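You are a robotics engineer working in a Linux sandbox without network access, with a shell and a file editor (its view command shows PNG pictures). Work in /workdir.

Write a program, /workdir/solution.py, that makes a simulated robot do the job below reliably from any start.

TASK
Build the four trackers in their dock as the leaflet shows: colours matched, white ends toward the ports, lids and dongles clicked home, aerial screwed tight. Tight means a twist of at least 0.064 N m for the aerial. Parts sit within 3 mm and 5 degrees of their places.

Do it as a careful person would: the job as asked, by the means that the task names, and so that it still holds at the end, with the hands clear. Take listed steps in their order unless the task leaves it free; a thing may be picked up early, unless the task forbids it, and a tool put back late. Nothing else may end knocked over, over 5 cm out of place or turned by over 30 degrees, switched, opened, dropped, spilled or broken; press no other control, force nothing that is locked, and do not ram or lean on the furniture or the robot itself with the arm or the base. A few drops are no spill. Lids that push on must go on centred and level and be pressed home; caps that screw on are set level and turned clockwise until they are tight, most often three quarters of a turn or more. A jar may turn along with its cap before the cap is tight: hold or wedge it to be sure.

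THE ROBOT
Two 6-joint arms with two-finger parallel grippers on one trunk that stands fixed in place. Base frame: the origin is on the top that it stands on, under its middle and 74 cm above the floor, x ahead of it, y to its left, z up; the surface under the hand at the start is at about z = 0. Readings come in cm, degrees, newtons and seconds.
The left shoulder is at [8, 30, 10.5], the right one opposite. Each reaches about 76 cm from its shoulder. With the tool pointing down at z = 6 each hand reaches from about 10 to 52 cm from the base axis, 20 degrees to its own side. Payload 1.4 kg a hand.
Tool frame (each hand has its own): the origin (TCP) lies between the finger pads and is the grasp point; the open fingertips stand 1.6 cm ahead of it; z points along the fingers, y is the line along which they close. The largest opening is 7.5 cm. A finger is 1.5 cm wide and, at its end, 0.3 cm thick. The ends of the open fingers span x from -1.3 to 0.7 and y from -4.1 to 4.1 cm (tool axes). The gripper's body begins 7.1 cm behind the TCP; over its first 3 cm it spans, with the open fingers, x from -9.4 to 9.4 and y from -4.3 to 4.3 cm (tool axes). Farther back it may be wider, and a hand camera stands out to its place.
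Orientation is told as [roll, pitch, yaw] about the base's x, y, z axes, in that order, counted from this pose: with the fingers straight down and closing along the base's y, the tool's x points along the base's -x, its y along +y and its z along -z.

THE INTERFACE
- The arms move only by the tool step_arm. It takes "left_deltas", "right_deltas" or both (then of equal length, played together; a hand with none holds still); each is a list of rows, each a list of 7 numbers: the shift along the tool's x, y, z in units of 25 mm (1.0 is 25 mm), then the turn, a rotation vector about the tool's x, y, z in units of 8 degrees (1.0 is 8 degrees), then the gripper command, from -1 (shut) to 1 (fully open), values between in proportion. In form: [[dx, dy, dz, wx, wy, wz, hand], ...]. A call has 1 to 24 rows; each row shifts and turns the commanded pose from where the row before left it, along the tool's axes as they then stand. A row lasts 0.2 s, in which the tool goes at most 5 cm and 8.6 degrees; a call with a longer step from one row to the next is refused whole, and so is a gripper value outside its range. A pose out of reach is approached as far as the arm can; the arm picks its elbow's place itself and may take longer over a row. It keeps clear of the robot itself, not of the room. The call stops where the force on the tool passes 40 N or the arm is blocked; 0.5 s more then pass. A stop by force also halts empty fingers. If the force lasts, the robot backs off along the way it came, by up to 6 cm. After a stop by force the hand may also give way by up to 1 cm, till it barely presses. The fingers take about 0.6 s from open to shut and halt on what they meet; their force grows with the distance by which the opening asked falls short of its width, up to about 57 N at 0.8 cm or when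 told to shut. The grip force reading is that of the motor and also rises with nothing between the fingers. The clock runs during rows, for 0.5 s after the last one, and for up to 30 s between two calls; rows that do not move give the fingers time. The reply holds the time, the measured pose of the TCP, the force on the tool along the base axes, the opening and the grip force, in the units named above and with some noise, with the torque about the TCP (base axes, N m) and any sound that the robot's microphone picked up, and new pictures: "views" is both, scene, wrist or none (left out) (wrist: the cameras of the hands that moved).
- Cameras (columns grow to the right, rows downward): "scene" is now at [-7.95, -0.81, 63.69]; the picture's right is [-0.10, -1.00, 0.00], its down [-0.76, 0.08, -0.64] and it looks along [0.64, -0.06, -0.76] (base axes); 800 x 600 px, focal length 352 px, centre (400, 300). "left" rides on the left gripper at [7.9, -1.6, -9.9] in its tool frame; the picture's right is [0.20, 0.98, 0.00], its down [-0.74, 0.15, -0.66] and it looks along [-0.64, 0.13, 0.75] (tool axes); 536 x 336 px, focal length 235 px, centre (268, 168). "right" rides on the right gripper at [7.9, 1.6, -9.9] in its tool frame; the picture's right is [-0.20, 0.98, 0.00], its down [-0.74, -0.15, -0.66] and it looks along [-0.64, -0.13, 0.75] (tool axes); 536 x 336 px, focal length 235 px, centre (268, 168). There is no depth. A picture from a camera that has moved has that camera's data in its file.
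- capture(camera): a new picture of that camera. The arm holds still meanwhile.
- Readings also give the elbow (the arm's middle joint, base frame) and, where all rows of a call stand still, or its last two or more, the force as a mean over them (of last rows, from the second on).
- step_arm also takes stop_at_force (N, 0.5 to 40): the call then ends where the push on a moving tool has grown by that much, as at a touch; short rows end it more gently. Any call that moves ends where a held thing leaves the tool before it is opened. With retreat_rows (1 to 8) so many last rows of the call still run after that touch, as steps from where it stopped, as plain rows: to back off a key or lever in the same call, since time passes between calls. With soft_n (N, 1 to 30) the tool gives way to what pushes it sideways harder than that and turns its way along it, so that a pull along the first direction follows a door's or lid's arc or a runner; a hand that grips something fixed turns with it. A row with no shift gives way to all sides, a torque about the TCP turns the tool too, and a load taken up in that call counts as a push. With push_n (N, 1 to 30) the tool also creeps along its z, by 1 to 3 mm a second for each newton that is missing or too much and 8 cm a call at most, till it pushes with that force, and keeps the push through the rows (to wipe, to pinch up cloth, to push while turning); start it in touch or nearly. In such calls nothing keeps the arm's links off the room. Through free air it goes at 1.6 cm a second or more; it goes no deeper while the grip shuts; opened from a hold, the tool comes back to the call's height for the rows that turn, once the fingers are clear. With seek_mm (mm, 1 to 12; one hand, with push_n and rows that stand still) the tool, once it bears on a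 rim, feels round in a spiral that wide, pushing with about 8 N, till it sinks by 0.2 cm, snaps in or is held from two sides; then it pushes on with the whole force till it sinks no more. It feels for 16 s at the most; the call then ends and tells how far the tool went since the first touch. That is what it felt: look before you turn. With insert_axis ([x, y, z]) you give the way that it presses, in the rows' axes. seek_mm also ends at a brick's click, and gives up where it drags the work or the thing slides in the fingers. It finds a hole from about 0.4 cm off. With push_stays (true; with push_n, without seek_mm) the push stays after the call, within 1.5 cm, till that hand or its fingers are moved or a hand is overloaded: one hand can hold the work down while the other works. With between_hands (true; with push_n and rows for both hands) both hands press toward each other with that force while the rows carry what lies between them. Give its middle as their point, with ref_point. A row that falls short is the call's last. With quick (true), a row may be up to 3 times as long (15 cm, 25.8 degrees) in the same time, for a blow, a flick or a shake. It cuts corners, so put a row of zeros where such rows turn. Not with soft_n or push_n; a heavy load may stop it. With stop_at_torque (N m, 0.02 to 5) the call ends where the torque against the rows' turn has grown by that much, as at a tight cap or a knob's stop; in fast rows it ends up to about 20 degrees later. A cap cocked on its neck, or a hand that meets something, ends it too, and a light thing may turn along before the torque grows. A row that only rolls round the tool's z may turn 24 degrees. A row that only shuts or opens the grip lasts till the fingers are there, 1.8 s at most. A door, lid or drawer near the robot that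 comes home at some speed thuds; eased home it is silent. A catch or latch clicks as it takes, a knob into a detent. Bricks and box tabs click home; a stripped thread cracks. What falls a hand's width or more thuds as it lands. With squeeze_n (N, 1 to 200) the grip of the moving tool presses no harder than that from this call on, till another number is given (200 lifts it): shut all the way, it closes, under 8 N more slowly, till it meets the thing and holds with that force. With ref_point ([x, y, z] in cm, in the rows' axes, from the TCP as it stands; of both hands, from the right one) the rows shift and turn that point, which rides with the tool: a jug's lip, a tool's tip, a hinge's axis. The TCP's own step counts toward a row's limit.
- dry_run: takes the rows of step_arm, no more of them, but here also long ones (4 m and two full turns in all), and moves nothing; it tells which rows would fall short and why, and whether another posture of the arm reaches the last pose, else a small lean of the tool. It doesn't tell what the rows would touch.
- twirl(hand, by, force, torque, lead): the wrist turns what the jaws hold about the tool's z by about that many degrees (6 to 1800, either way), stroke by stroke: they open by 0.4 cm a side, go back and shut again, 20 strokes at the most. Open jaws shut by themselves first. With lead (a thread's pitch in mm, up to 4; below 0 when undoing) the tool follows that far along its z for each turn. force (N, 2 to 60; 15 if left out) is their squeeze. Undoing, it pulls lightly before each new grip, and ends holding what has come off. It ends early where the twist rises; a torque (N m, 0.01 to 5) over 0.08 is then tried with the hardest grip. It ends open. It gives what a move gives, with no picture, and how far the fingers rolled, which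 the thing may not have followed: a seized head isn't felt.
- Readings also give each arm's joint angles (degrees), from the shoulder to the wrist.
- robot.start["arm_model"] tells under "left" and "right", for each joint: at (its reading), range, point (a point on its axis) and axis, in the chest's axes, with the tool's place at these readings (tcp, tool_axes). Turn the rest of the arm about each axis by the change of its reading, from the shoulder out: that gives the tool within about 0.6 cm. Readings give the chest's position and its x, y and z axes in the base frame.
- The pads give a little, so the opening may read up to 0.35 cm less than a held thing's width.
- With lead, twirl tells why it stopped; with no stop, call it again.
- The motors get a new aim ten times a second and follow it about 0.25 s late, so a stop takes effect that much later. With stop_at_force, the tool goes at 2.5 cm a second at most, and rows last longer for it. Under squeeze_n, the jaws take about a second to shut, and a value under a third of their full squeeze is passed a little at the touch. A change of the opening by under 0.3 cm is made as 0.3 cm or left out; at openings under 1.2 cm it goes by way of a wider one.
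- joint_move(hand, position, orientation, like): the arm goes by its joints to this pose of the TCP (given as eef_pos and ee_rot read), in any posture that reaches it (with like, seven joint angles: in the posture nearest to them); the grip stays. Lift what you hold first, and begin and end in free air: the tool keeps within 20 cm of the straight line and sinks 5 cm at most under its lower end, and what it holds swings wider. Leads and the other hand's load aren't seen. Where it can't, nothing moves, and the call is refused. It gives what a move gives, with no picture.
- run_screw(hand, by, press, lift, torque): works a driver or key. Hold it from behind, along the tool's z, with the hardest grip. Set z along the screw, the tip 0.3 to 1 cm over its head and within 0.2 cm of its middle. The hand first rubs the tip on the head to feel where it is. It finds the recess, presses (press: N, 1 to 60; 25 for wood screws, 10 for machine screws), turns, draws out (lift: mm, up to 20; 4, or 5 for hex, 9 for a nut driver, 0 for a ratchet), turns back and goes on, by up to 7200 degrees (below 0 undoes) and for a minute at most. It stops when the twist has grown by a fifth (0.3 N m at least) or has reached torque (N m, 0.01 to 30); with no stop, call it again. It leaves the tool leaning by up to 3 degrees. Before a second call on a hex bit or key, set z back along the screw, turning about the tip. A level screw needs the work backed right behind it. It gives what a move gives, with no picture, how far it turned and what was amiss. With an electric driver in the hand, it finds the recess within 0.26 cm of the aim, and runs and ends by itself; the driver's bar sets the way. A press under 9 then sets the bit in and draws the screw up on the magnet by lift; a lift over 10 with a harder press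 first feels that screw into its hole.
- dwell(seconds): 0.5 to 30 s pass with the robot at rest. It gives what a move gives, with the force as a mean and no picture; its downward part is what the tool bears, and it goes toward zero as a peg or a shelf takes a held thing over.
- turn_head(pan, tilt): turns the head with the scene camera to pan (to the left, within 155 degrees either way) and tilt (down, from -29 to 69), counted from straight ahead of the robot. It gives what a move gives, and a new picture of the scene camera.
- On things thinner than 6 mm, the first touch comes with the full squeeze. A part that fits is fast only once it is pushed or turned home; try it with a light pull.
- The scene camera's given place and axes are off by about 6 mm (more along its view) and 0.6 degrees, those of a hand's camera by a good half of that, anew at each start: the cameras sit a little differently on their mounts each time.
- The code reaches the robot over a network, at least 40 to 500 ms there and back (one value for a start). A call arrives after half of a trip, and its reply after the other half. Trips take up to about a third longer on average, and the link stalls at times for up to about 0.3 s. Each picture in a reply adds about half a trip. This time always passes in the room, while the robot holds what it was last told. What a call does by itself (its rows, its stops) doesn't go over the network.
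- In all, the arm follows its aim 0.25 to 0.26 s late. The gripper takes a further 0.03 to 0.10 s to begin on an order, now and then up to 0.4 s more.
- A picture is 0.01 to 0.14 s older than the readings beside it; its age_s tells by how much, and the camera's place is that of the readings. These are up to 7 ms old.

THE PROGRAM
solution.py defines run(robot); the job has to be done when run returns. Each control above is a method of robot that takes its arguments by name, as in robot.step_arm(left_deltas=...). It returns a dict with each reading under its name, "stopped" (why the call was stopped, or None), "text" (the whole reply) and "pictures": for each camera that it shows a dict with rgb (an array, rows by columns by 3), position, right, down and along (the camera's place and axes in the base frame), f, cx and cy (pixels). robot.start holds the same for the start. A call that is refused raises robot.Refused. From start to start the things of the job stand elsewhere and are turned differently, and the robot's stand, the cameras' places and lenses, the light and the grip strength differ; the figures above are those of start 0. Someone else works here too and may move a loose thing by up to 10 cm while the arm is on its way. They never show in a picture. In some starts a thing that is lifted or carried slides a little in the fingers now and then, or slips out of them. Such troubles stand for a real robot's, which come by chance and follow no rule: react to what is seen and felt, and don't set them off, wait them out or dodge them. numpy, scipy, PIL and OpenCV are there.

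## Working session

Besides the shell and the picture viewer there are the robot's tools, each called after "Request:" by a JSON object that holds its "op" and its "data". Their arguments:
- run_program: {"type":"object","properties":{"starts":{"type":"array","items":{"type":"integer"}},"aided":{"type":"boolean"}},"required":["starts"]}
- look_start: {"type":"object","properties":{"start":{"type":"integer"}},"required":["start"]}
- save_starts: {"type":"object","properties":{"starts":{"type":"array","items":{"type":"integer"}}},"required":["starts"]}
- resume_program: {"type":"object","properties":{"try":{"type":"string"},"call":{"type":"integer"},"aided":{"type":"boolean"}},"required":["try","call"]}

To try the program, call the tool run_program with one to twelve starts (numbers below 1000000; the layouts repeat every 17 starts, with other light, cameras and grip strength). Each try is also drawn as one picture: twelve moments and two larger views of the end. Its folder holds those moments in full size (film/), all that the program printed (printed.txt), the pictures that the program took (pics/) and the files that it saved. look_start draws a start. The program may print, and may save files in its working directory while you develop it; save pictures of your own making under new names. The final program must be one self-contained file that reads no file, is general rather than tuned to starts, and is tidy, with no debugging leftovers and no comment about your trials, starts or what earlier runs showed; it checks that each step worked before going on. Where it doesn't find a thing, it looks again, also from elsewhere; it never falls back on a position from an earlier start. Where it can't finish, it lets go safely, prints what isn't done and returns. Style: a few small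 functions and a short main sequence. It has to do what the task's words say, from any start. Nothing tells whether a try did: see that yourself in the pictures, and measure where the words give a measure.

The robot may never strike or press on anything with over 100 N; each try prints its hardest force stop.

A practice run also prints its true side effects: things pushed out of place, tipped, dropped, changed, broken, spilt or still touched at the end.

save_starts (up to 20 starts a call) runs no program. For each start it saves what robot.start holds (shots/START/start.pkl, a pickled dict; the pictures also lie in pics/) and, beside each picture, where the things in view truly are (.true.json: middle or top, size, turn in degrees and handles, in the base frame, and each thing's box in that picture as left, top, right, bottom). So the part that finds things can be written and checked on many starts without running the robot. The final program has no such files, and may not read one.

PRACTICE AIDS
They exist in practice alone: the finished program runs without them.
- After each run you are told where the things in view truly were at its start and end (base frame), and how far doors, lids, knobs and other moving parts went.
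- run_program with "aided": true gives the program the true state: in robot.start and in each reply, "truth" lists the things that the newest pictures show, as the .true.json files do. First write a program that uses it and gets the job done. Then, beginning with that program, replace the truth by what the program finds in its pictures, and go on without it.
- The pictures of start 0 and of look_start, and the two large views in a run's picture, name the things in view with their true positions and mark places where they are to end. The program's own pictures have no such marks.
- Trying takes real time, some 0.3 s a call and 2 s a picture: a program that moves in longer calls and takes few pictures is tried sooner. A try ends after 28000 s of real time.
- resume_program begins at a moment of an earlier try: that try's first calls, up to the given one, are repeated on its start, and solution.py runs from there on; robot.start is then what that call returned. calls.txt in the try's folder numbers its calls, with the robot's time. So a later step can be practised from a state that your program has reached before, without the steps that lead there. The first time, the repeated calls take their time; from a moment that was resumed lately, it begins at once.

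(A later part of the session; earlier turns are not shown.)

Request:
{"op": "run_program", "data": {"starts": [442,443,444,445,446,447,448,449,450,451,452,453], "aided": false}}

```text
start 442: the program ran to its end; ended at 1466 s after 455 calls; force stops 0; side effects: none; picture: runs/087_start442/film.png
truly, at the start (base frame, cm): charging dock middle [28.6, -16.1, 1.8], turned -172.0 degrees; red tracker shell middle [44.8, 1.7, 1.0], turned -11.0 degrees; battery middle [20.7, 28.2, 0.8], turned 116.0 degrees; yellow tracker shell middle [36.3, 0.0, 1.0], turned -15.0 degrees; battery middle [32.7, 11.1, 0.8], turned -128.0 degrees; green tracker shell middle [30.3, 28.0, 1.0], turned -135.0 degrees; battery middle [39.0, 25.7, 0.8], turned -97.0 degrees; blue tracker shell middle [39.7, 35.3, 1.0], turned 149.0 degrees; battery middle [16.1, 8.8, 0.8], turned 122.0 degrees; tracker lid middle [25.8, -30.3, 0.7], turned -66.0 degrees; red dongle middle [35.5, -36.2, 0.6], turned 174.0 degrees; yellow dongle middle [43.5, -29.7, 0.6], turned -172.0 degrees; tracker lid middle [60.3, -38.8, 0.7], turned 59.0 degrees; green dongle middle [52.0, -36.7, 0.6], turned -174.0 degrees; tracker lid middle [49.0, -54.0, 0.7], turned 9.0 degrees; blue dongle middle [49.4, -45.0, 0.6], turned 43.0 degrees
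truly, at the end (base frame, cm): charging dock middle [28.6, -16.1, 1.8], turned -172.0 degrees; red tracker shell middle [38.7, -12.4, 3.0], turned -172.0 degrees; battery middle [38.6, -12.2, 3.8], turned -172.0 degrees; yellow tracker shell middle [31.8, -13.5, 3.0], turned -172.0 degrees; battery middle [24.8, -14.3, 3.8], turned -172.0 degrees; green tracker shell middle [24.9, -14.5, 3.0], turned -172.0 degrees; battery middle [31.8, -13.3, 3.8], turned -171.0 degrees; blue tracker shell middle [17.8, -15.5, 3.0], turned -172.0 degrees; tracker lid middle [17.8, -15.5, 4.3], turned 9.0 degrees; red dongle middle [39.6, -19.0, 3.8], turned -172.0 degrees; tracker lid middle [31.8, -13.5, 4.3], turned -171.0 degrees; yellow dongle middle [32.7, -20.0, 3.8], turned -172.0 degrees; tracker lid middle [38.7, -12.4, 4.3], turned -172.0 degrees; green dongle middle [25.7, -21.0, 3.8], turned -172.0 degrees; tracker lid middle [24.9, -14.5, 4.3], turned -172.0 degrees; blue dongle middle [18.8, -22.0, 3.8], turned 8.0 degrees
Trying again: it is not under the hand.
All four trackers are built.

start 443: the program ran to its end; ended at 1200 s after 422 calls; force stops 0; side effects: none; picture: runs/087_start443/film.png
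truly, at the start (base frame, cm): charging dock middle [22.2, -8.9, 1.8], turned 170.0 degrees; red tracker shell middle [54.4, 41.6, 1.0], turned -157.0 degrees; battery middle [34.2, 36.0, 0.8], turned -62.0 degrees; yellow tracker shell middle [19.8, 27.1, 1.0], turned -114.0 degrees; battery middle [20.9, 18.6, 0.8], turned -157.0 degrees; green tracker shell middle [12.2, 6.7, 1.0], turned 64.0 degrees; battery middle [26.2, 11.5, 0.8], turned 133.0 degrees; blue tracker shell middle [35.7, 5.6, 1.0], turned -55.0 degrees; battery middle [33.9, 27.1, 0.8], turned -3.0 degrees; tracker lid middle [44.8, -6.9, 0.7], turned 114.0 degrees; red dongle middle [45.7, -22.6, 0.6], turned 63.0 degrees; tracker lid middle [22.7, -29.9, 0.7], turned 110.0 degrees; yellow dongle middle [49.7, -34.8, 0.6], turned -80.0 degrees; tracker lid middle [43.4, -15.4, 0.7], turned -45.0 degrees; green dongle middle [47.4, -29.6, 0.6], turned -100.0 degrees; tracker lid middle [60.2, -29.1, 0.7], turned 122.0 degrees
truly, at the end (base frame, cm): charging dock middle [22.2, -8.9, 1.8], turned 170.0 degrees; red tracker shell middle [33.0, -8.6, 3.0], turned 170.0 degrees; yellow tracker shell middle [26.1, -7.4, 3.0], turned 170.0 degrees; battery middle [33.0, -8.5, 3.8], turned 170.0 degrees; green tracker shell middle [19.2, -6.2, 3.0], turned 170.0 degrees; battery middle [26.2, -7.1, 3.8], turned 170.0 degrees; blue tracker shell middle [12.2, -5.0, 3.0], turned 170.0 degrees; tracker lid middle [19.2, -6.2, 4.3], turned 170.0 degrees; red dongle middle [31.8, -15.1, 3.8], turned 170.0 degrees; tracker lid middle [26.1, -7.4, 4.3], turned 170.0 degrees; yellow dongle middle [24.9, -13.9, 3.8], turned -10.0 degrees; tracker lid middle [12.2, -5.0, 4.3], turned -10.0 degrees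; green dongle middle [18.0, -12.7, 3.8], turned -10.0 degrees; tracker lid middle [33.0, -8.6, 4.3], turned 170.0 degrees; blue dongle middle [11.1, -11.5, 3.8], turned -10.0 degrees; aerial middle [21.5, -13.3, 6.9], turned 80.0 degrees
All four trackers are built.

start 444: the program ran to its end; ended at 1444 s after 455 calls; force stops 0; side effects: none; picture: runs/087_start444/film.png
truly, at the start (base frame, cm): charging dock middle [37.2, 30.4, 1.8], turned -93.0 degrees; red tracker shell middle [19.9, 33.7, 1.0], turned 80.0 degrees; battery middle [26.4, 44.8, 0.8], turned -172.0 degrees; yellow tracker shell middle [21.8, 68.1, 1.0], turned 107.0 degrees; battery middle [31.5, 53.3, 0.8], turned 86.0 degrees; green tracker shell middle [38.2, 52.1, 1.0], turned 4.0 degrees; battery middle [22.8, 57.6, 0.8], turned 124.0 degrees; blue tracker shell middle [19.4, 44.7, 1.0], turned 156.0 degrees; battery middle [56.0, 43.9, 0.8], turned -121.0 degrees; tracker lid middle [48.8, -21.8, 0.7], turned 78.0 degrees; red dongle middle [36.1, -6.8, 0.6], turned -50.0 degrees; tracker lid middle [31.8, 0.6, 0.7], turned -76.0 degrees; yellow dongle middle [6.2, 7.0, 0.6], turned 37.0 degrees; tracker lid middle [31.8, 9.3, 0.7], turned -152.0 degrees; green dongle middle [13.3, -3.3, 0.6], turned 101.0 degrees; tracker lid middle [40.0, 2.8, 0.7], turned 91.0 degrees
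truly, at the end (base frame, cm): charging dock middle [37.2, 30.5, 1.8], turned -93.0 degrees; red tracker shell middle [35.5, 41.0, 3.0], turned -93.0 degrees; yellow tracker shell middle [35.1, 34.1, 3.0], turned -93.0 degrees; green tracker shell middle [34.8, 27.1, 3.0], turned -93.0 degrees; blue tracker shell middle [34.6, 20.1, 3.0], turned -93.0 degrees; tracker lid middle [35.5, 41.0, 4.3], turned -93.0 degrees; red dongle middle [42.1, 40.7, 3.8], turned -93.0 degrees; tracker lid middle [34.6, 20.1, 4.3], turned -92.0 degrees; yellow dongle middle [41.8, 33.8, 3.8], turned -93.0 degrees; tracker lid middle [35.1, 34.1, 4.3], turned 88.0 degrees; green dongle middle [41.5, 26.8, 3.8], turned 87.0 degrees; tracker lid middle [34.8, 27.1, 4.3], turned 88.0 degrees; blue dongle middle [41.1, 19.8, 3.8], turned -93.0 degrees; aerial middle [41.6, 30.3, 6.9], turned -92.0 degrees; dongle holder middle [28.1, -23.6, 0.9], turned -100.0 degrees
All four trackers are built.

start 445: the program ran to its end; ended at 1728 s after 561 calls; force stops 0; side effects: none; picture: runs/087_start445/film.png
truly, at the start (base frame, cm): charging dock middle [23.0, -9.8, 1.8], turned 50.0 degrees; red tracker shell middle [19.8, 22.8, 1.0], turned -179.0 degrees; battery middle [-1.2, 8.6, 0.8], turned -134.0 degrees; battery middle [14.2, 4.3, 0.8], turned 57.0 degrees; green tracker shell middle [8.2, 14.8, 1.0], turned 12.0 degrees; battery middle [20.1, 7.8, 0.8], turned 153.0 degrees; blue tracker shell middle [-6.5, -16.7, 1.0], turned 81.0 degrees; battery middle [25.6, 12.3, 0.8], turned 162.0 degrees; tracker lid middle [57.1, -24.8, 0.7], turned 118.0 degrees; tracker lid middle [27.7, -30.3, 0.7], turned -43.0 degrees; yellow dongle middle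 [66.6, -32.4, 0.7], turned 144.0 degrees; tracker lid middle [47.9, -16.1, 0.7], turned -117.0 degrees; green dongle middle [38.7, -35.7, 0.6], turned 115.0 degrees; tracker lid middle [39.0, -12.9, 0.7], turned -65.0 degrees; blue dongle middle [47.1, -33.9, 0.6], turned -74.0 degrees; aerial middle [66.7, -36.6, 4.9], turned 70.0 degrees
truly, at the end (base frame, cm): charging dock middle [23.0, -9.7, 1.8], turned 50.0 degrees; red tracker shell middle [18.0, -19.1, 3.0], turned 50.0 degrees; battery middle [31.6, -3.1, 3.8], turned 50.0 degrees; yellow tracker shell middle [22.5, -13.9, 3.0], turned 50.0 degrees; green tracker shell middle [27.0, -8.5, 3.0], turned 50.0 degrees; blue tracker shell middle [31.4, -3.0, 3.0], turned 50.0 degrees; battery middle [27.1, -8.6, 3.8], turned 50.0 degrees; tracker lid middle [31.4, -3.0, 4.3], turned 50.0 degrees; red dongle middle [12.9, -15.0, 3.8], turned 50.0 degrees; tracker lid middle [22.5, -13.9, 4.3], turned 50.0 degrees; yellow dongle middle [17.4, -9.6, 3.8], turned 51.0 degrees; tracker lid middle [27.0, -8.5, 4.3], turned 50.0 degrees; green dongle middle [21.9, -4.2, 3.8], turned 51.0 degrees; tracker lid middle [18.0, -19.1, 4.3], turned -130.0 degrees; blue dongle middle [26.3, 1.1, 3.8], turned -130.0 degrees; aerial middle [19.7, -6.9, 6.9], turned -82.0 degrees
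Trying again: the fingers did not close on it.
Trying again: it does not go in.
All four trackers are built.

start 446: the program ran to its end; ended at 1290 s after 450 calls; force stops 0; side effects: none; picture: runs/087_start446/film.png
truly, at the start (base frame, cm): charging dock middle [31.4, -15.8, 1.8], turned -86.0 degrees; red tracker shell middle [45.7, -11.1, 1.0], turned 82.0 degrees; battery middle [48.7, 25.9, 0.8], turned 35.0 degrees; yellow tracker shell middle [14.9, -3.0, 1.0], turned 108.0 degrees; battery middle [12.0, 17.0, 0.8], turned -39.0 degrees; green tracker shell middle [12.8, -13.1, 1.0], turned 34.0 degrees; battery middle [44.7, -2.4, 0.8], turned -36.0 degrees; blue tracker shell middle [46.1, 6.9, 1.0], turned -33.0 degrees; battery middle [30.0, 13.8, 0.8], turned -119.0 degrees; tracker lid middle [15.9, -22.8, 0.7], turned 65.0 degrees; red dongle middle [22.9, -52.0, 0.6], turned 24.0 degrees; tracker lid middle [27.2, -41.1, 0.7], turned 38.0 degrees; yellow dongle middle [28.6, -53.7, 0.6], turned 95.0 degrees; tracker lid middle [44.7, -32.7, 0.7], turned 80.0 degrees; green dongle middle [16.4, -30.4, 0.6], turned -165.0 degrees; tracker lid middle [45.2, -43.6, 0.7], turned -177.0 degrees
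truly, at the end (base frame, cm): charging dock middle [31.4, -15.8, 1.8], turned -86.0 degrees; red tracker shell middle [28.5, -5.5, 3.0], turned -86.0 degrees; battery middle [28.3, -5.4, 3.8], turned -86.0 degrees; yellow tracker shell middle [29.0, -12.5, 3.0], turned -86.0 degrees; battery middle [28.8, -12.5, 3.8], turned -86.0 degrees; green tracker shell middle [29.5, -19.4, 3.0], turned -85.0 degrees; battery middle [29.8, -26.5, 3.8], turned -86.0 degrees; blue tracker shell middle [30.0, -26.5, 3.0], turned -86.0 degrees; battery middle [29.3, -19.4, 3.8], turned -85.0 degrees; tracker lid middle [28.5, -5.5, 4.3], turned -86.0 degrees; red dongle middle [35.0, -5.0, 3.8], turned 94.0 degrees; tracker lid middle [29.0, -12.5, 4.3], turned 94.0 degrees; yellow dongle middle [35.5, -12.0, 3.8], turned 94.0 degrees; tracker lid middle [29.5, -19.4, 4.3], turned -85.0 degrees; green dongle middle [36.1, -19.0, 3.8], turned -86.0 degrees; tracker lid middle [30.0, -26.5, 4.3], turned 94.0 degrees
All four trackers are built.

start 447: the program ran to its end; ended at 1603 s after 536 calls; force stops 0; side effects: none; picture: runs/087_start447/film.png
truly, at the start (base frame, cm): charging dock middle [37.5, -19.6, 1.8], turned -77.0 degrees; red tracker shell middle [39.7, 4.2, 1.0], turned 9.0 degrees; battery middle [31.3, 4.4, 0.8], turned 60.0 degrees; yellow tracker shell middle [12.2, -12.8, 1.0], turned -174.0 degrees; battery middle [35.5, 17.9, 0.8], turned 158.0 degrees; green tracker shell middle [39.4, 29.0, 1.0], turned -16.0 degrees; battery middle [50.5, 21.9, 0.8], turned 28.0 degrees; blue tracker shell middle [9.5, 14.7, 1.0], turned -146.0 degrees; battery middle [13.9, -0.9, 0.8], turned -32.0 degrees; tracker lid middle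 [19.1, -43.4, 0.7], turned 84.0 degrees; red dongle middle [49.5, -64.8, 0.6], turned 75.0 degrees; tracker lid middle [28.2, -44.3, 0.7], turned -89.0 degrees; yellow dongle middle [38.9, -46.0, 0.6], turned -104.0 degrees; tracker lid middle [20.0, -22.7, 0.7], turned -119.0 degrees; green dongle middle [48.7, -51.0, 0.6], turned -106.0 degrees; tracker lid middle [8.9, -48.0, 0.7], turned -119.0 degrees
truly, at the end (base frame, cm): charging dock middle [37.5, -19.6, 1.8], turned -77.0 degrees; red tracker shell middle [33.1, -9.9, 3.0], turned -77.0 degrees; battery middle [34.5, -16.7, 3.8], turned -77.0 degrees; yellow tracker shell middle [34.6, -16.7, 3.0], turned -77.0 degrees; battery middle [32.9, -9.9, 3.8], turned -77.0 degrees; green tracker shell middle [36.1, -23.6, 3.0], turned -77.0 degrees; battery middle [37.4, -30.4, 3.8], turned -77.0 degrees; blue tracker shell middle [37.6, -30.4, 3.0], turned -77.0 degrees; battery middle [35.9, -23.6, 3.8], turned -77.0 degrees; tracker lid middle [36.1, -23.6, 4.3], turned 103.0 degrees; red dongle middle [39.4, -8.4, 3.8], turned -77.0 degrees; tracker lid middle [34.6, -16.7, 4.3], turned -77.0 degrees; yellow dongle middle [41.0, -15.2, 3.8], turned -77.0 degrees; tracker lid middle [37.6, -30.4, 4.3], turned -77.0 degrees; green dongle middle [42.6, -22.1, 3.8], turned -77.0 degrees; tracker lid middle [33.1, -9.9, 4.3], turned 103.0 degrees
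Trying again: it has slipped from the fingers.
Trying again: it has slipped from the fingers.
All four trackers are built.

start 448: the program ran to its end; ended at 1670 s after 500 calls; force stops 0; side effects: none; picture: runs/087_start448/film.png
truly, at the start (base frame, cm): charging dock middle [32.5, -21.6, 1.8], turned -92.0 degrees; red tracker shell middle [19.3, -26.5, 1.0], turned 9.0 degrees; battery middle [21.4, -11.5, 0.8], turned 46.0 degrees; yellow tracker shell middle [30.8, 32.0, 1.0], turned -11.0 degrees; battery middle [16.8, 1.8, 0.8], turned -45.0 degrees; green tracker shell middle [48.2, 13.5, 1.0], turned -180.0 degrees; battery middle [31.9, 7.8, 0.8], turned -115.0 degrees; blue tracker shell middle [41.2, 1.6, 1.0], turned -102.0 degrees; battery middle [36.3, 15.8, 0.8], turned -67.0 degrees; tracker lid middle [33.9, -49.5, 0.7], turned 10.0 degrees; red dongle middle [31.4, -40.4, 0.6], turned 136.0 degrees; tracker lid middle [17.8, -42.9, 0.7], turned 82.0 degrees; yellow dongle middle [47.2, -24.5, 0.6], turned 76.0 degrees; tracker lid middle [46.3, -13.9, 0.7], turned -38.0 degrees; green dongle middle [50.8, -48.8, 0.6], turned 97.0 degrees; tracker lid middle [43.1, -41.6, 0.7], turned -39.0 degrees
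truly, at the end (base frame, cm): charging dock middle [32.5, -21.6, 1.8], turned -92.0 degrees; red tracker shell middle [30.7, -11.0, 3.0], turned -92.0 degrees; battery middle [30.0, -24.9, 3.8], turned -91.0 degrees; yellow tracker shell middle [30.4, -18.0, 3.0], turned -92.0 degrees; green tracker shell middle [30.2, -25.0, 3.0], turned -92.0 degrees; battery middle [30.2, -18.0, 3.8], turned -92.0 degrees; blue tracker shell middle [29.9, -32.0, 3.0], turned -92.0 degrees; battery middle [30.4, -11.0, 3.8], turned -92.0 degrees; tracker lid middle [30.2, -25.0, 4.3], turned -92.0 degrees; red dongle middle [37.2, -11.2, 3.8], turned 88.0 degrees; tracker lid middle [30.7, -11.0, 4.3], turned 88.0 degrees; yellow dongle middle [37.0, -18.2, 3.8], turned -92.0 degrees; tracker lid middle [29.9, -32.0, 4.3], turned -92.0 degrees; green dongle middle [36.8, -25.2, 3.8], turned -92.0 degrees; tracker lid middle [30.4, -18.0, 4.3], turned 88.0 degrees; blue dongle middle [36.6, -32.2, 3.8], turned 88.0 degrees
Trying again: it has slipped from the fingers.
Trying again: it is not under the hand.
All four trackers are built.

start 449: the program ran to its end; ended at 2430 s after 798 calls; force stops 0; side effects: none; picture: runs/087_start449/film.png
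truly, at the start (base frame, cm): charging dock middle [31.2, -10.2, 1.8], turned 137.0 degrees; red tracker shell middle [-4.4, 11.1, 1.0], turned -16.0 degrees; battery middle [12.4, 4.6, 0.8], turned -175.0 degrees; yellow tracker shell middle [32.6, -30.1, 1.0], turned 62.0 degrees; battery middle [6.3, 11.8, 0.8], turned -157.0 degrees; green tracker shell middle [19.9, 18.1, 1.0], turned -126.0 degrees; battery middle [-1.5, -9.1, 0.8], turned -32.0 degrees; blue tracker shell middle [13.5, -19.3, 1.0], turned -139.0 degrees; battery middle [45.2, -5.5, 0.8], turned -73.0 degrees; tracker lid middle [48.6, -34.4, 0.7], turned -48.0 degrees; red dongle middle [47.2, -20.7, 0.6], turned -134.0 degrees; tracker lid middle [38.2, -46.1, 0.7], turned -114.0 degrees; yellow dongle middle [65.1, -25.3, 0.6], turned 102.0 degrees; tracker lid middle [31.5, 7.3, 0.7], turned -132.0 degrees; green dongle middle [28.9, -37.8, 0.6], turned -162.0 degrees; tracker lid middle [54.8, -17.8, 0.7], turned 43.0 degrees
truly, at the end (base frame, cm): charging dock middle [31.2, -10.2, 1.8], turned 137.0 degrees; red tracker shell middle [40.4, -15.9, 3.0], turned 137.0 degrees; yellow tracker shell middle [35.3, -11.1, 3.0], turned 137.0 degrees; green tracker shell middle [30.2, -6.3, 3.0], turned 137.0 degrees; blue tracker shell middle [25.1, -1.5, 3.0], turned 137.0 degrees; tracker lid middle [25.1, -1.5, 4.3], turned -44.0 degrees; red dongle middle [35.8, -20.7, 3.8], turned -43.0 degrees; tracker lid middle [30.2, -6.3, 4.3], turned -43.0 degrees; yellow dongle middle [30.8, -15.9, 3.8], turned -44.0 degrees; tracker lid middle [35.3, -11.1, 4.3], turned -43.0 degrees; green dongle middle [25.6, -11.0, 3.8], turned 137.0 degrees; tracker lid middle [40.4, -15.9, 4.3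], turned -43.0 degrees; blue dongle middle [20.5, -6.2, 3.8], turned 137.0 degrees; aerial middle [28.2, -13.4, 6.9], turned -1.0 degrees; leaflet middle [52.1, 7.6, 13.3], turned -45.0 degrees
Trying again: it does not go in.
Trying again: it is not under the hand.
Trying again: it does not go in.
Trying again: it does not go in.
Trying again: it does not go in.
Trying again: it has slipped from the fingers.
All four trackers are built.

start 450: the program ran to its end; ended at 1434 s after 476 calls; force stops 0; side effects: none; picture: runs/087_start450/film.png
truly, at the start (base frame, cm): charging dock middle [31.3, -23.3, 1.8], turned -91.0 degrees; red tracker shell middle [32.7, 1.2, 1.0], turned 90.0 degrees; battery middle [40.1, 17.0, 0.8], turned -153.0 degrees; yellow tracker shell middle [59.0, 14.0, 1.0], turned 158.0 degrees; battery middle [15.4, -24.3, 0.8], turned 138.0 degrees; green tracker shell middle [45.0, -26.9, 1.0], turned -72.0 degrees; battery middle [16.3, -4.8, 0.8], turned 56.0 degrees; blue tracker shell middle [32.7, 18.5, 1.0], turned -113.0 degrees; battery middle [43.6, -4.1, 0.8], turned 164.0 degrees; tracker lid middle [17.7, -32.7, 0.7], turned 106.0 degrees; red dongle middle [54.9, -53.9, 0.6], turned 12.0 degrees; tracker lid middle [26.2, -46.5, 0.7], turned 93.0 degrees; yellow dongle middle [13.8, -43.9, 0.6], turned -46.0 degrees; tracker lid middle [42.8, -35.8, 0.7], turned -177.0 degrees; green dongle middle [32.0, -57.7, 0.9], turned -43.0 degrees; tracker lid middle [20.9, -60.4, 0.7], turned 79.0 degrees
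truly, at the end (base frame, cm): charging dock middle [31.3, -23.3, 1.8], turned -91.0 degrees; red tracker shell middle [29.3, -12.8, 3.0], turned -91.0 degrees; battery middle [29.0, -12.8, 3.8], turned -91.0 degrees; yellow tracker shell middle [29.2, -19.8, 3.0], turned -91.0 degrees; battery middle [29.1, -19.8, 3.8], turned -91.0 degrees; green tracker shell middle [29.0, -26.7, 3.0], turned -91.0 degrees; battery middle [28.9, -26.7, 3.8], turned -91.0 degrees; blue tracker shell middle [29.0, -33.8, 3.0], turned -90.0 degrees; tracker lid middle [29.3, -12.8, 4.3], turned -91.0 degrees; red dongle middle [35.9, -12.9, 3.8], turned -91.0 degrees; tracker lid middle [29.0, -33.8, 4.3], turned 90.0 degrees; yellow dongle middle [35.8, -19.9, 3.8], turned 89.0 degrees; tracker lid middle [29.2, -19.8, 4.3], turned -91.0 degrees; green dongle middle [35.7, -26.9, 3.8], turned 90.0 degrees; tracker lid middle [29.0, -26.7, 4.3], turned 90.0 degrees; blue dongle middle [35.6, -33.9, 3.8], turned -91.0 degrees
Trying again: the right arm stopped: out of reach.
All four trackers are built.

start 451: the program ran to its end; ended at 1277 s after 431 calls; force stops 0; side effects: none; picture: runs/087_start451/film.png
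truly, at the start (base frame, cm): charging dock middle [25.3, -9.5, 1.8], turned -4.0 degrees; red tracker shell middle [43.9, 6.9, 1.0], turned 67.0 degrees; battery middle [26.4, 26.3, 0.8], turned -138.0 degrees; yellow tracker shell middle [17.4, 10.5, 1.0], turned -75.0 degrees; battery middle [38.3, 30.0, 0.8], turned -130.0 degrees; green tracker shell middle [57.9, 16.3, 1.0], turned -117.0 degrees; battery middle [42.6, 19.1, 0.8], turned 120.0 degrees; blue tracker shell middle [53.9, 26.3, 1.0], turned 164.0 degrees; battery middle [21.3, 35.5, 0.8], turned -94.0 degrees; tracker lid middle [45.8, -52.0, 0.7], turned -125.0 degrees; red dongle middle [46.5, -28.9, 0.6], turned 98.0 degrees; tracker lid middle [38.5, -29.4, 0.7], turned -22.0 degrees; yellow dongle middle [44.1, -40.5, 0.6], turned 30.0 degrees; tracker lid middle [46.0, -7.6, 0.7], turned -110.0 degrees; green dongle middle [26.4, -21.6, 0.6], turned -161.0 degrees; tracker lid middle [29.9, -29.1, 0.7], turned -84.0 degrees
truly, at the end (base frame, cm): charging dock middle [25.3, -9.5, 1.8], turned -4.0 degrees; red tracker shell middle [14.6, -11.0, 3.0], turned -4.0 degrees; battery middle [28.5, -12.2, 3.8], turned -4.0 degrees; yellow tracker shell middle [21.6, -11.4, 3.0], turned -4.0 degrees; battery middle [35.6, -12.6, 3.8], turned -4.0 degrees; green tracker shell middle [28.6, -12.0, 3.0], turned -4.0 degrees; battery middle [21.6, -11.6, 3.8], turned -4.0 degrees; blue tracker shell middle [35.6, -12.5, 3.0], turned -4.0 degrees; tracker lid middle [35.6, -12.5, 4.3], turned -4.0 degrees; red dongle middle [15.1, -4.4, 3.8], turned 176.0 degrees; tracker lid middle [14.6, -11.0, 4.3], turned -4.0 degrees; yellow dongle middle [22.1, -4.8, 3.8], turned 176.0 degrees; tracker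 lid middle [28.6, -12.0, 4.3], turned 176.0 degrees; green dongle middle [29.1, -5.3, 3.8], turned -4.0 degrees; tracker lid middle [21.6, -11.4, 4.3], turned 175.0 degrees; blue dongle middle [36.0, -5.8, 3.8], turned -4.0 degrees
All four trackers are built.

start 452: the program ran to its end; ended at 1376 s after 441 calls; force stops 0; side effects: none; picture: runs/087_start452/film.png
truly, at the start (base frame, cm): charging dock middle [35.5, -23.3, 1.8], turned -91.0 degrees; red tracker shell middle [12.9, -14.5, 1.0], turned 151.0 degrees; battery middle [33.6, 0.0, 0.8], turned 85.0 degrees; yellow tracker shell middle [23.0, -9.1, 1.0], turned 167.0 degrees; battery middle [50.4, 17.6, 0.8], turned -162.0 degrees; green tracker shell middle [40.4, 26.4, 1.0], turned -110.0 degrees; battery middle [21.0, 5.8, 0.8], turned -66.0 degrees; blue tracker shell middle [37.3, 8.8, 1.0], turned -107.0 degrees; battery middle [23.9, 14.9, 0.8], turned -148.0 degrees; tracker lid middle [47.1, -19.0, 0.7], turned 84.0 degrees; red dongle middle [39.4, -72.0, 0.6], turned -166.0 degrees; tracker lid middle [20.8, -36.0, 0.7], turned 0.0 degrees; yellow dongle middle [52.7, -56.9, 0.6], turned -28.0 degrees; tracker lid middle [20.7, -61.7, 0.7], turned -113.0 degrees; green dongle middle [28.1, -50.9, 0.6], turned -30.0 degrees; tracker lid middle [43.8, -47.8, 0.7], turned 129.0 degrees
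truly, at the end (base frame, cm): charging dock middle [35.5, -23.3, 1.8], turned -91.0 degrees; red tracker shell middle [33.4, -12.8, 3.0], turned -91.0 degrees; yellow tracker shell middle [33.3, -19.8, 3.0], turned -92.0 degrees; battery middle [33.3, -12.8, 3.8], turned -91.0 degrees; green tracker shell middle [33.1, -26.7, 3.0], turned -91.0 degrees; battery middle [32.9, -26.8, 3.8], turned -91.0 degrees; blue tracker shell middle [33.0, -33.7, 3.0], turned -91.0 degrees; battery middle [33.2, -19.8, 3.8], turned -91.0 degrees; tracker lid middle [33.0, -33.7, 4.3], turned -91.0 degrees; red dongle middle [40.1, -12.9, 3.8], turned -92.0 degrees; tracker lid middle [33.4, -12.8, 4.3], turned -91.0 degrees; yellow dongle middle [39.9, -19.9, 3.8], turned -91.0 degrees; tracker lid middle [33.1, -26.7, 4.3], turned -91.0 degrees; green dongle middle [39.8, -26.9, 3.8], turned 88.0 degrees; tracker lid middle [33.3, -19.8, 4.3], turned -92.0 degrees; blue dongle middle [39.6, -33.9, 3.8], turned 88.0 degrees
All four trackers are built.

start 453: the program ran to its end; ended at 1278 s after 434 calls; force stops 0; side effects: none; picture: runs/087_start453/film.png
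truly, at the start (base frame, cm): charging dock middle [27.5, 25.0, 1.8], turned -5.0 degrees; red tracker shell middle [27.4, 4.9, 1.0], turned 19.0 degrees; battery middle [14.4, 41.9, 0.8], turned -33.0 degrees; yellow tracker shell middle [17.9, 54.0, 1.0], turned -128.0 degrees; battery middle [36.5, 40.6, 0.8], turned -55.0 degrees; green tracker shell middle [49.5, 54.4, 1.0], turned -63.0 degrees; battery middle [17.6, 69.0, 0.8], turned 61.0 degrees; blue tracker shell middle [27.8, 44.5, 1.0], turned 168.0 degrees; battery middle [32.1, 64.3, 0.8], turned 50.0 degrees; tracker lid middle [40.2, -9.2, 0.7], turned -72.0 degrees; red dongle middle [13.4, -13.7, 0.6], turned 138.0 degrees; tracker lid middle [51.0, -30.4, 0.7], turned -4.0 degrees; yellow dongle middle [16.2, 6.6, 0.6], turned -14.0 degrees; tracker lid middle [44.4, 7.0, 0.7], turned 140.0 degrees; green dongle middle [18.1, -4.3, 0.6], turned -26.0 degrees; tracker lid middle [61.2, -16.3, 0.7], turned -102.0 degrees
truly, at the end (base frame, cm): charging dock middle [27.5, 25.0, 1.8], turned -5.0 degrees; red tracker shell middle [16.9, 23.7, 3.0], turned -5.0 degrees; yellow tracker shell middle [23.9, 23.1, 3.0], turned -5.0 degrees; green tracker shell middle [30.8, 22.4, 3.0], turned -5.0 degrees; blue tracker shell middle [37.8, 21.9, 3.0], turned -5.0 degrees; tracker lid middle [23.9, 23.1, 4.3], turned -5.0 degrees; red dongle middle [17.4, 30.3, 3.8], turned -5.0 degrees; tracker lid middle [37.8, 21.9, 4.3], turned -5.0 degrees; yellow dongle middle [24.4, 29.7, 3.8], turned 175.0 degrees; tracker lid middle [16.9, 23.7, 4.3], turned -5.0 degrees; green dongle middle [31.4, 29.0, 3.8], turned -5.0 degrees; tracker lid middle [30.8, 22.4, 4.3], turned -5.0 degrees; blue dongle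 middle [38.3, 28.4, 3.8], turned -5.0 degrees; aerial middle [27.9, 29.3, 6.9], turned 177.0 degrees; dongle holder middle [35.2, -18.9, 0.9], turned -92.0 degrees; spirit level middle [20.5, -50.5, 0.9], turned 7.0 degrees
All four trackers are built.
```

```bash
cd /workdir && cat chk.py endpics.py && head -2 end082.txt && ls runs/087_start442
```

```text
"""checks listed true end states: kind+colour x y z yaw"""
import sys
from prog import *
K={'s':'shell','b':'battery','l':'lid','d':'dongle','a':'aerial'}; CO={c[0]:c for c in BAYS}
for line in open(sys.argv[1]):
    s,rest=line.split(':'); items=[x.split() for x in rest.split(';')]
    x,y,yaw=map(float,items[0]); D=shift(x,y,DOCK_TOP)@turn('z',yaw); worst=[0,0]; n={}
    for tag,*v in items[1:]:
        x,y,z,a=map(float,v); kind=K[tag[0]]; p=apply(inv(D),[x,y,z])
        cols=[CO[tag[1]]] if len(tag)>1 else [None] if kind=='aerial' else list(BAYS)
        d=min(norm(p-place_of(kind,c)[:3,3]) for c in cols)
        ang=0 if kind=='aerial' else min(abs((a-yaw-t+180)%360-180) for t in SEATS[kind].turns)
        worst=[max(worst[0],d),max(worst[1],ang)]; n[kind]=n.get(kind,0)+1
    print(s,'worst %.1f mm %.0f deg'%(10*worst[0],worst[1]),n)
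import sys,glob,json,numpy as np
from PIL import Image,ImageDraw
run=sys.argv[1]; docks={l.split(':')[0]:list(map(float,l.split(':')[1].split(';')[0].split())) for l in open(f'end{run}.txt')}
tiles=[]
for s,(x,y,_) in docks.items():
    f=sorted(glob.glob(f'runs/{run}_start{s}/pics/*_scene.png'),key=lambda f:int(f.split('/')[-1].split('_')[0]))[-1]
    j=json.load(open(f[:-3]+'json')); g=lambda *k:np.array(next(j[a] for a in k if a in j))
    p=np.array([x,y,4.5])-g('position'); z=p@g('along'); u=g('cx')+g('f')*(p@g('right'))/z; v=g('cy')+g('f')*(p@g('down'))/z
    t=Image.open(f).crop((int(u-85),int(v-65),int(u+85),int(v+65))).resize((425,325),Image.LANCZOS); ImageDraw.Draw(t).text((4,4),s,fill=(255,0,255)); tiles.append(t)
W=Image.new('RGB',(425*4,325*((len(tiles)+3)//4)))
for i,t in enumerate(tiles): W.paste(t,(425*(i%4),325*(i//4)))
W.save(f'v/end{run}.png')
408:35 -14 -172;sr 45 -10.4 3 -172;b 45 -10.2 3.8 -172;sy 38.1 -11.4 3 -172;b 38.1 -11.2 3.8 -172;sg 31.2 -12.4 3 -172;b 31.1 -12.2 3.8 -172;sb 24.2 -13.4 3 -172;b 24.2 -13.2 3.8 -172;l 24.2 -13.4 4.3 8;dr 46 -16.9 3.8 -172;l 31.2 -12.4 4.3 -171;dy 39.1 -17.9 3.8 -172;l 45 -10.4 4.3 8;dg 32.1 -18.9 3.8 -172;l 38.1 -11.4 4.3 -172
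409:22.2 -9 170;sr 33 -8.7 3 170;sy 26 -7.5 3 170;sg 19.2 -6.2 3 170;sb 12.3 -5.1 3 170;l 12.3 -5.1 4.3 170;dr 31.8 -15.1 3.8 170;l 26 -7.5 4.3 170;dy 24.9 -13.9 3.8 -10;l 19.2 -6.2 4.3 170;dg 18 -12.7 3.8 -10;l 33 -8.7 4.3 170;db 11.2 -11.5 3.8 -11;a 21.5 -13.3 6.9 81
calls.txt
film
film.png
pics
printed.txt
solution.py
```

```bash
cd /workdir && cat > end087.txt <<'E'
442:28.6 -16.1 -172;sr 38.7 -12.4 3 -172;b 38.6 -12.2 3.8 -172;sy 31.8 -13.5 3 -172;b 24.8 -14.3 3.8 -172;sg 24.9 -14.5 3 -172;b 31.8 -13.3 3.8 -171;sb 17.8 -15.5 3 -172;l 17.8 -15.5 4.3 9;dr 39.6 -19 3.8 -172;l 31.8 -13.5 4.3 -171;dy 32.7 -20 3.8 -172;l 38.7 -12.4 4.3 -172;dg 25.7 -21 3.8 -172;l 24.9 -14.5 4.3 -172;db 18.8 -22 3.8 8
443:22.2 -8.9 170;sr 33 -8.6 3 170;sy 26.1 -7.4 3 170;b 33 -8.5 3.8 170;sg 19.2 -6.2 3 170;b 26.2 -7.1 3.8 170;sb 12.2 -5 3 170;l 19.2 -6.2 4.3 170;dr 31.8 -15.1 3.8 170;l 26.1 -7.4 4.3 170;dy 24.9 -13.9 3.8 -10;l 12.2 -5 4.3 -10;dg 18 -12.7 3.8 -10;l 33 -8.6 4.3 170;db 11.1 -11.5 3.8 -10;a 21.5 -13.3 6.9 80
444:37.2 30.5 -93;sr 35.5 41 3 -93;sy 35.1 34.1 3 -93;sg 34.8 27.1 3 -93;sb 34.6 20.1 3 -93;l 35.5 41 4.3 -93;dr 42.1 40.7 3.8 -93;l 34.6 20.1 4.3 -92;dy 41.8 33.8 3.8 -93;l 35.1 34.1 4.3 88;dg 41.5 26.8 3.8 87;l 34.8 27.1 4.3 88;db 41.1 19.8 3.8 -93;a 41.6 30.3 6.9 -92
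445:23 -9.7 50;sr 18 -19.1 3 50;b 31.6 -3.1 3.8 50;sy 22.5 -13.9 3 50;sg 27 -8.5 3 50;sb 31.4 -3 3 50;b 27.1 -8.6 3.8 50;l 31.4 -3 4.3 50;dr 12.9 -15 3.8 50;l 22.5 -13.9 4.3 50;dy 17.4 -9.6 3.8 51;l 27 -8.5 4.3 50;dg 21.9 -4.2 3.8 51;l 18 -19.1 4.3 -130;db 26.3 1.1 3.8 -130;a 19.7 -6.9 6.9 -82
446:31.4 -15.8 -86;sr 28.5 -5.5 3 -86;b 28.3 -5.4 3.8 -86;sy 29 -12.5 3 -86;b 28.8 -12.5 3.8 -86;sg 29.5 -19.4 3 -85;b 29.8 -26.5 3.8 -86;sb 30 -26.5 3 -86;b 29.3 -19.4 3.8 -85;l 28.5 -5.5 4.3 -86;dr 35 -5 3.8 94;l 29 -12.5 4.3 94;dy 35.5 -12 3.8 94;l 29.5 -19.4 4.3 -85;dg 36.1 -19 3.8 -86;l 30 -26.5 4.3 94
447:37.5 -19.6 -77;sr 33.1 -9.9 3 -77;b 34.5 -16.7 3.8 -77;sy 34.6 -16.7 3 -77;b 32.9 -9.9 3.8 -77;sg 36.1 -23.6 3 -77;b 37.4 -30.4 3.8 -77;sb 37.6 -30.4 3 -77;b 35.9 -23.6 3.8 -77;l 36.1 -23.6 4.3 103;dr 39.4 -8.4 3.8 -77;l 34.6 -16.7 4.3 -77;dy 41 -15.2 3.8 -77;l 37.6 -30.4 4.3 -77;dg 42.6 -22.1 3.8 -77;l 33.1 -9.9 4.3 103
448:32.5 -21.6 -92;sr 30.7 -11 3 -92;b 30 -24.9 3.8 -91;sy 30.4 -18 3 -92;sg 30.2 -25 3 -92;b 30.2 -18 3.8 -92;sb 29.9 -32 3 -92;b 30.4 -11 3.8 -92;l 30.2 -25 4.3 -92;dr 37.2 -11.2 3.8 88;l 30.7 -11 4.3 88;dy 37 -18.2 3.8 -92;l 29.9 -32 4.3 -92;dg 36.8 -25.2 3.8 -92;l 30.4 -18 4.3 88;db 36.6 -32.2 3.8 88
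449:31.2 -10.2 137;sr 40.4 -15.9 3 137;sy 35.3 -11.1 3 137;sg 30.2 -6.3 3 137;sb 25.1 -1.5 3 137;l 25.1 -1.5 4.3 -44;dr 35.8 -20.7 3.8 -43;l 30.2 -6.3 4.3 -43;dy 30.8 -15.9 3.8 -44;l 35.3 -11.1 4.3 -43;dg 25.6 -11 3.8 137;l 40.4 -15.9 4.3 -43;db 20.5 -6.2 3.8 137;a 28.2 -13.4 6.9 -1
450:31.3 -23.3 -91;sr 29.3 -12.8 3 -91;b 29 -12.8 3.8 -91;sy 29.2 -19.8 3 -91;b 29.1 -19.8 3.8 -91;sg 29 -26.7 3 -91;b 28.9 -26.7 3.8 -91;sb 29 -33.8 3 -90;l 29.3 -12.8 4.3 -91;dr 35.9 -12.9 3.8 -91;l 29 -33.8 4.3 90;dy 35.8 -19.9 3.8 89;l 29.2 -19.8 4.3 -91;dg 35.7 -26.9 3.8 90;l 29 -26.7 4.3 90;db 35.6 -33.9 3.8 -91
451:25.3 -9.5 -4;sr 14.6 -11 3 -4;b 28.5 -12.2 3.8 -4;sy 21.6 -11.4 3 -4;b 35.6 -12.6 3.8 -4;sg 28.6 -12 3 -4;b 21.6 -11.6 3.8 -4;sb 35.6 -12.5 3 -4;l 35.6 -12.5 4.3 -4;dr 15.1 -4.4 3.8 176;l 14.6 -11 4.3 -4;dy 22.1 -4.8 3.8 176;l 28.6 -12 4.3 176;dg 29.1 -5.3 3.8 -4;l 21.6 -11.4 4.3 175;db 36 -5.8 3.8 -4
452:35.5 -23.3 -91;sr 33.4 -12.8 3 -91;sy 33.3 -19.8 3 -92;b 33.3 -12.8 3.8 -91;sg 33.1 -26.7 3 -91;b 32.9 -26.8 3.8 -91;sb 33 -33.7 3 -91;b 33.2 -19.8 3.8 -91;l 33 -33.7 4.3 -91;dr 40.1 -12.9 3.8 -92;l 33.4 -12.8 4.3 -91;dy 39.9 -19.9 3.8 -91;l 33.1 -26.7 4.3 -91;dg 39.8 -26.9 3.8 88;l 33.3 -19.8 4.3 -92;db 39.6 -33.9 3.8 88
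453:27.5 25 -5;sr 16.9 23.7 3 -5;sy 23.9 23.1 3 -5;sg 30.8 22.4 3 -5;sb 37.8 21.9 3 -5;l 23.9 23.1 4.3 -5;dr 17.4 30.3 3.8 -5;l 37.8 21.9 4.3 -5;dy 24.4 29.7 3.8 175;l 16.9 23.7 4.3 -5;dg 31.4 29 3.8 -5;l 30.8 22.4 4.3 -5;db 38.3 28.4 3.8 -5;a 27.9 29.3 6.9 177
E
export OMP_NUM_THREADS=1; python chk.py end087.txt; python endpics.py 087; for s in 442 443 444 445 446 447 448 449 450 451 452 453; do echo $s $(grep -c twirl runs/087_start$s/calls.txt); done; grep twirl runs/087_start442/calls.txt | cut -c1-300
```

```text
442 worst 1.8 mm 1 deg {'shell': 4, 'battery': 3, 'lid': 4, 'dongle': 4}
443 worst 1.7 mm 0 deg {'shell': 4, 'battery': 2, 'lid': 4, 'dongle': 4, 'aerial': 1}
444 worst 1.8 mm 1 deg {'shell': 4, 'lid': 4, 'dongle': 4, 'aerial': 1}
445 worst 1.6 mm 1 deg {'shell': 4, 'battery': 2, 'lid': 4, 'dongle': 4, 'aerial': 1}
446 worst 1.4 mm 1 deg {'shell': 4, 'battery': 4, 'lid': 4, 'dongle': 3}
447 worst 1.7 mm 0 deg {'shell': 4, 'battery': 4, 'lid': 4, 'dongle': 3}
448 worst 1.4 mm 1 deg {'shell': 4, 'battery': 3, 'lid': 4, 'dongle': 4}
449 worst 1.8 mm 1 deg {'shell': 4, 'lid': 4, 'dongle': 4, 'aerial': 1}
450 worst 1.7 mm 1 deg {'shell': 4, 'battery': 3, 'lid': 4, 'dongle': 4}
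451 worst 1.6 mm 1 deg {'shell': 4, 'battery': 3, 'lid': 4, 'dongle': 4}
452 worst 1.8 mm 1 deg {'shell': 4, 'battery': 3, 'lid': 4, 'dongle': 4}
453 worst 1.4 mm 0 deg {'shell': 4, 'lid': 4, 'dongle': 4, 'aerial': 1}
442 4
443 4
444 4
445 4
446 4
447 7
448 4
449 4
450 4
451 4
452 4
453 4
50 258.3 s twirl
57 327.8 s twirl
64 354.9 s twirl
71 379.3 s twirl
```

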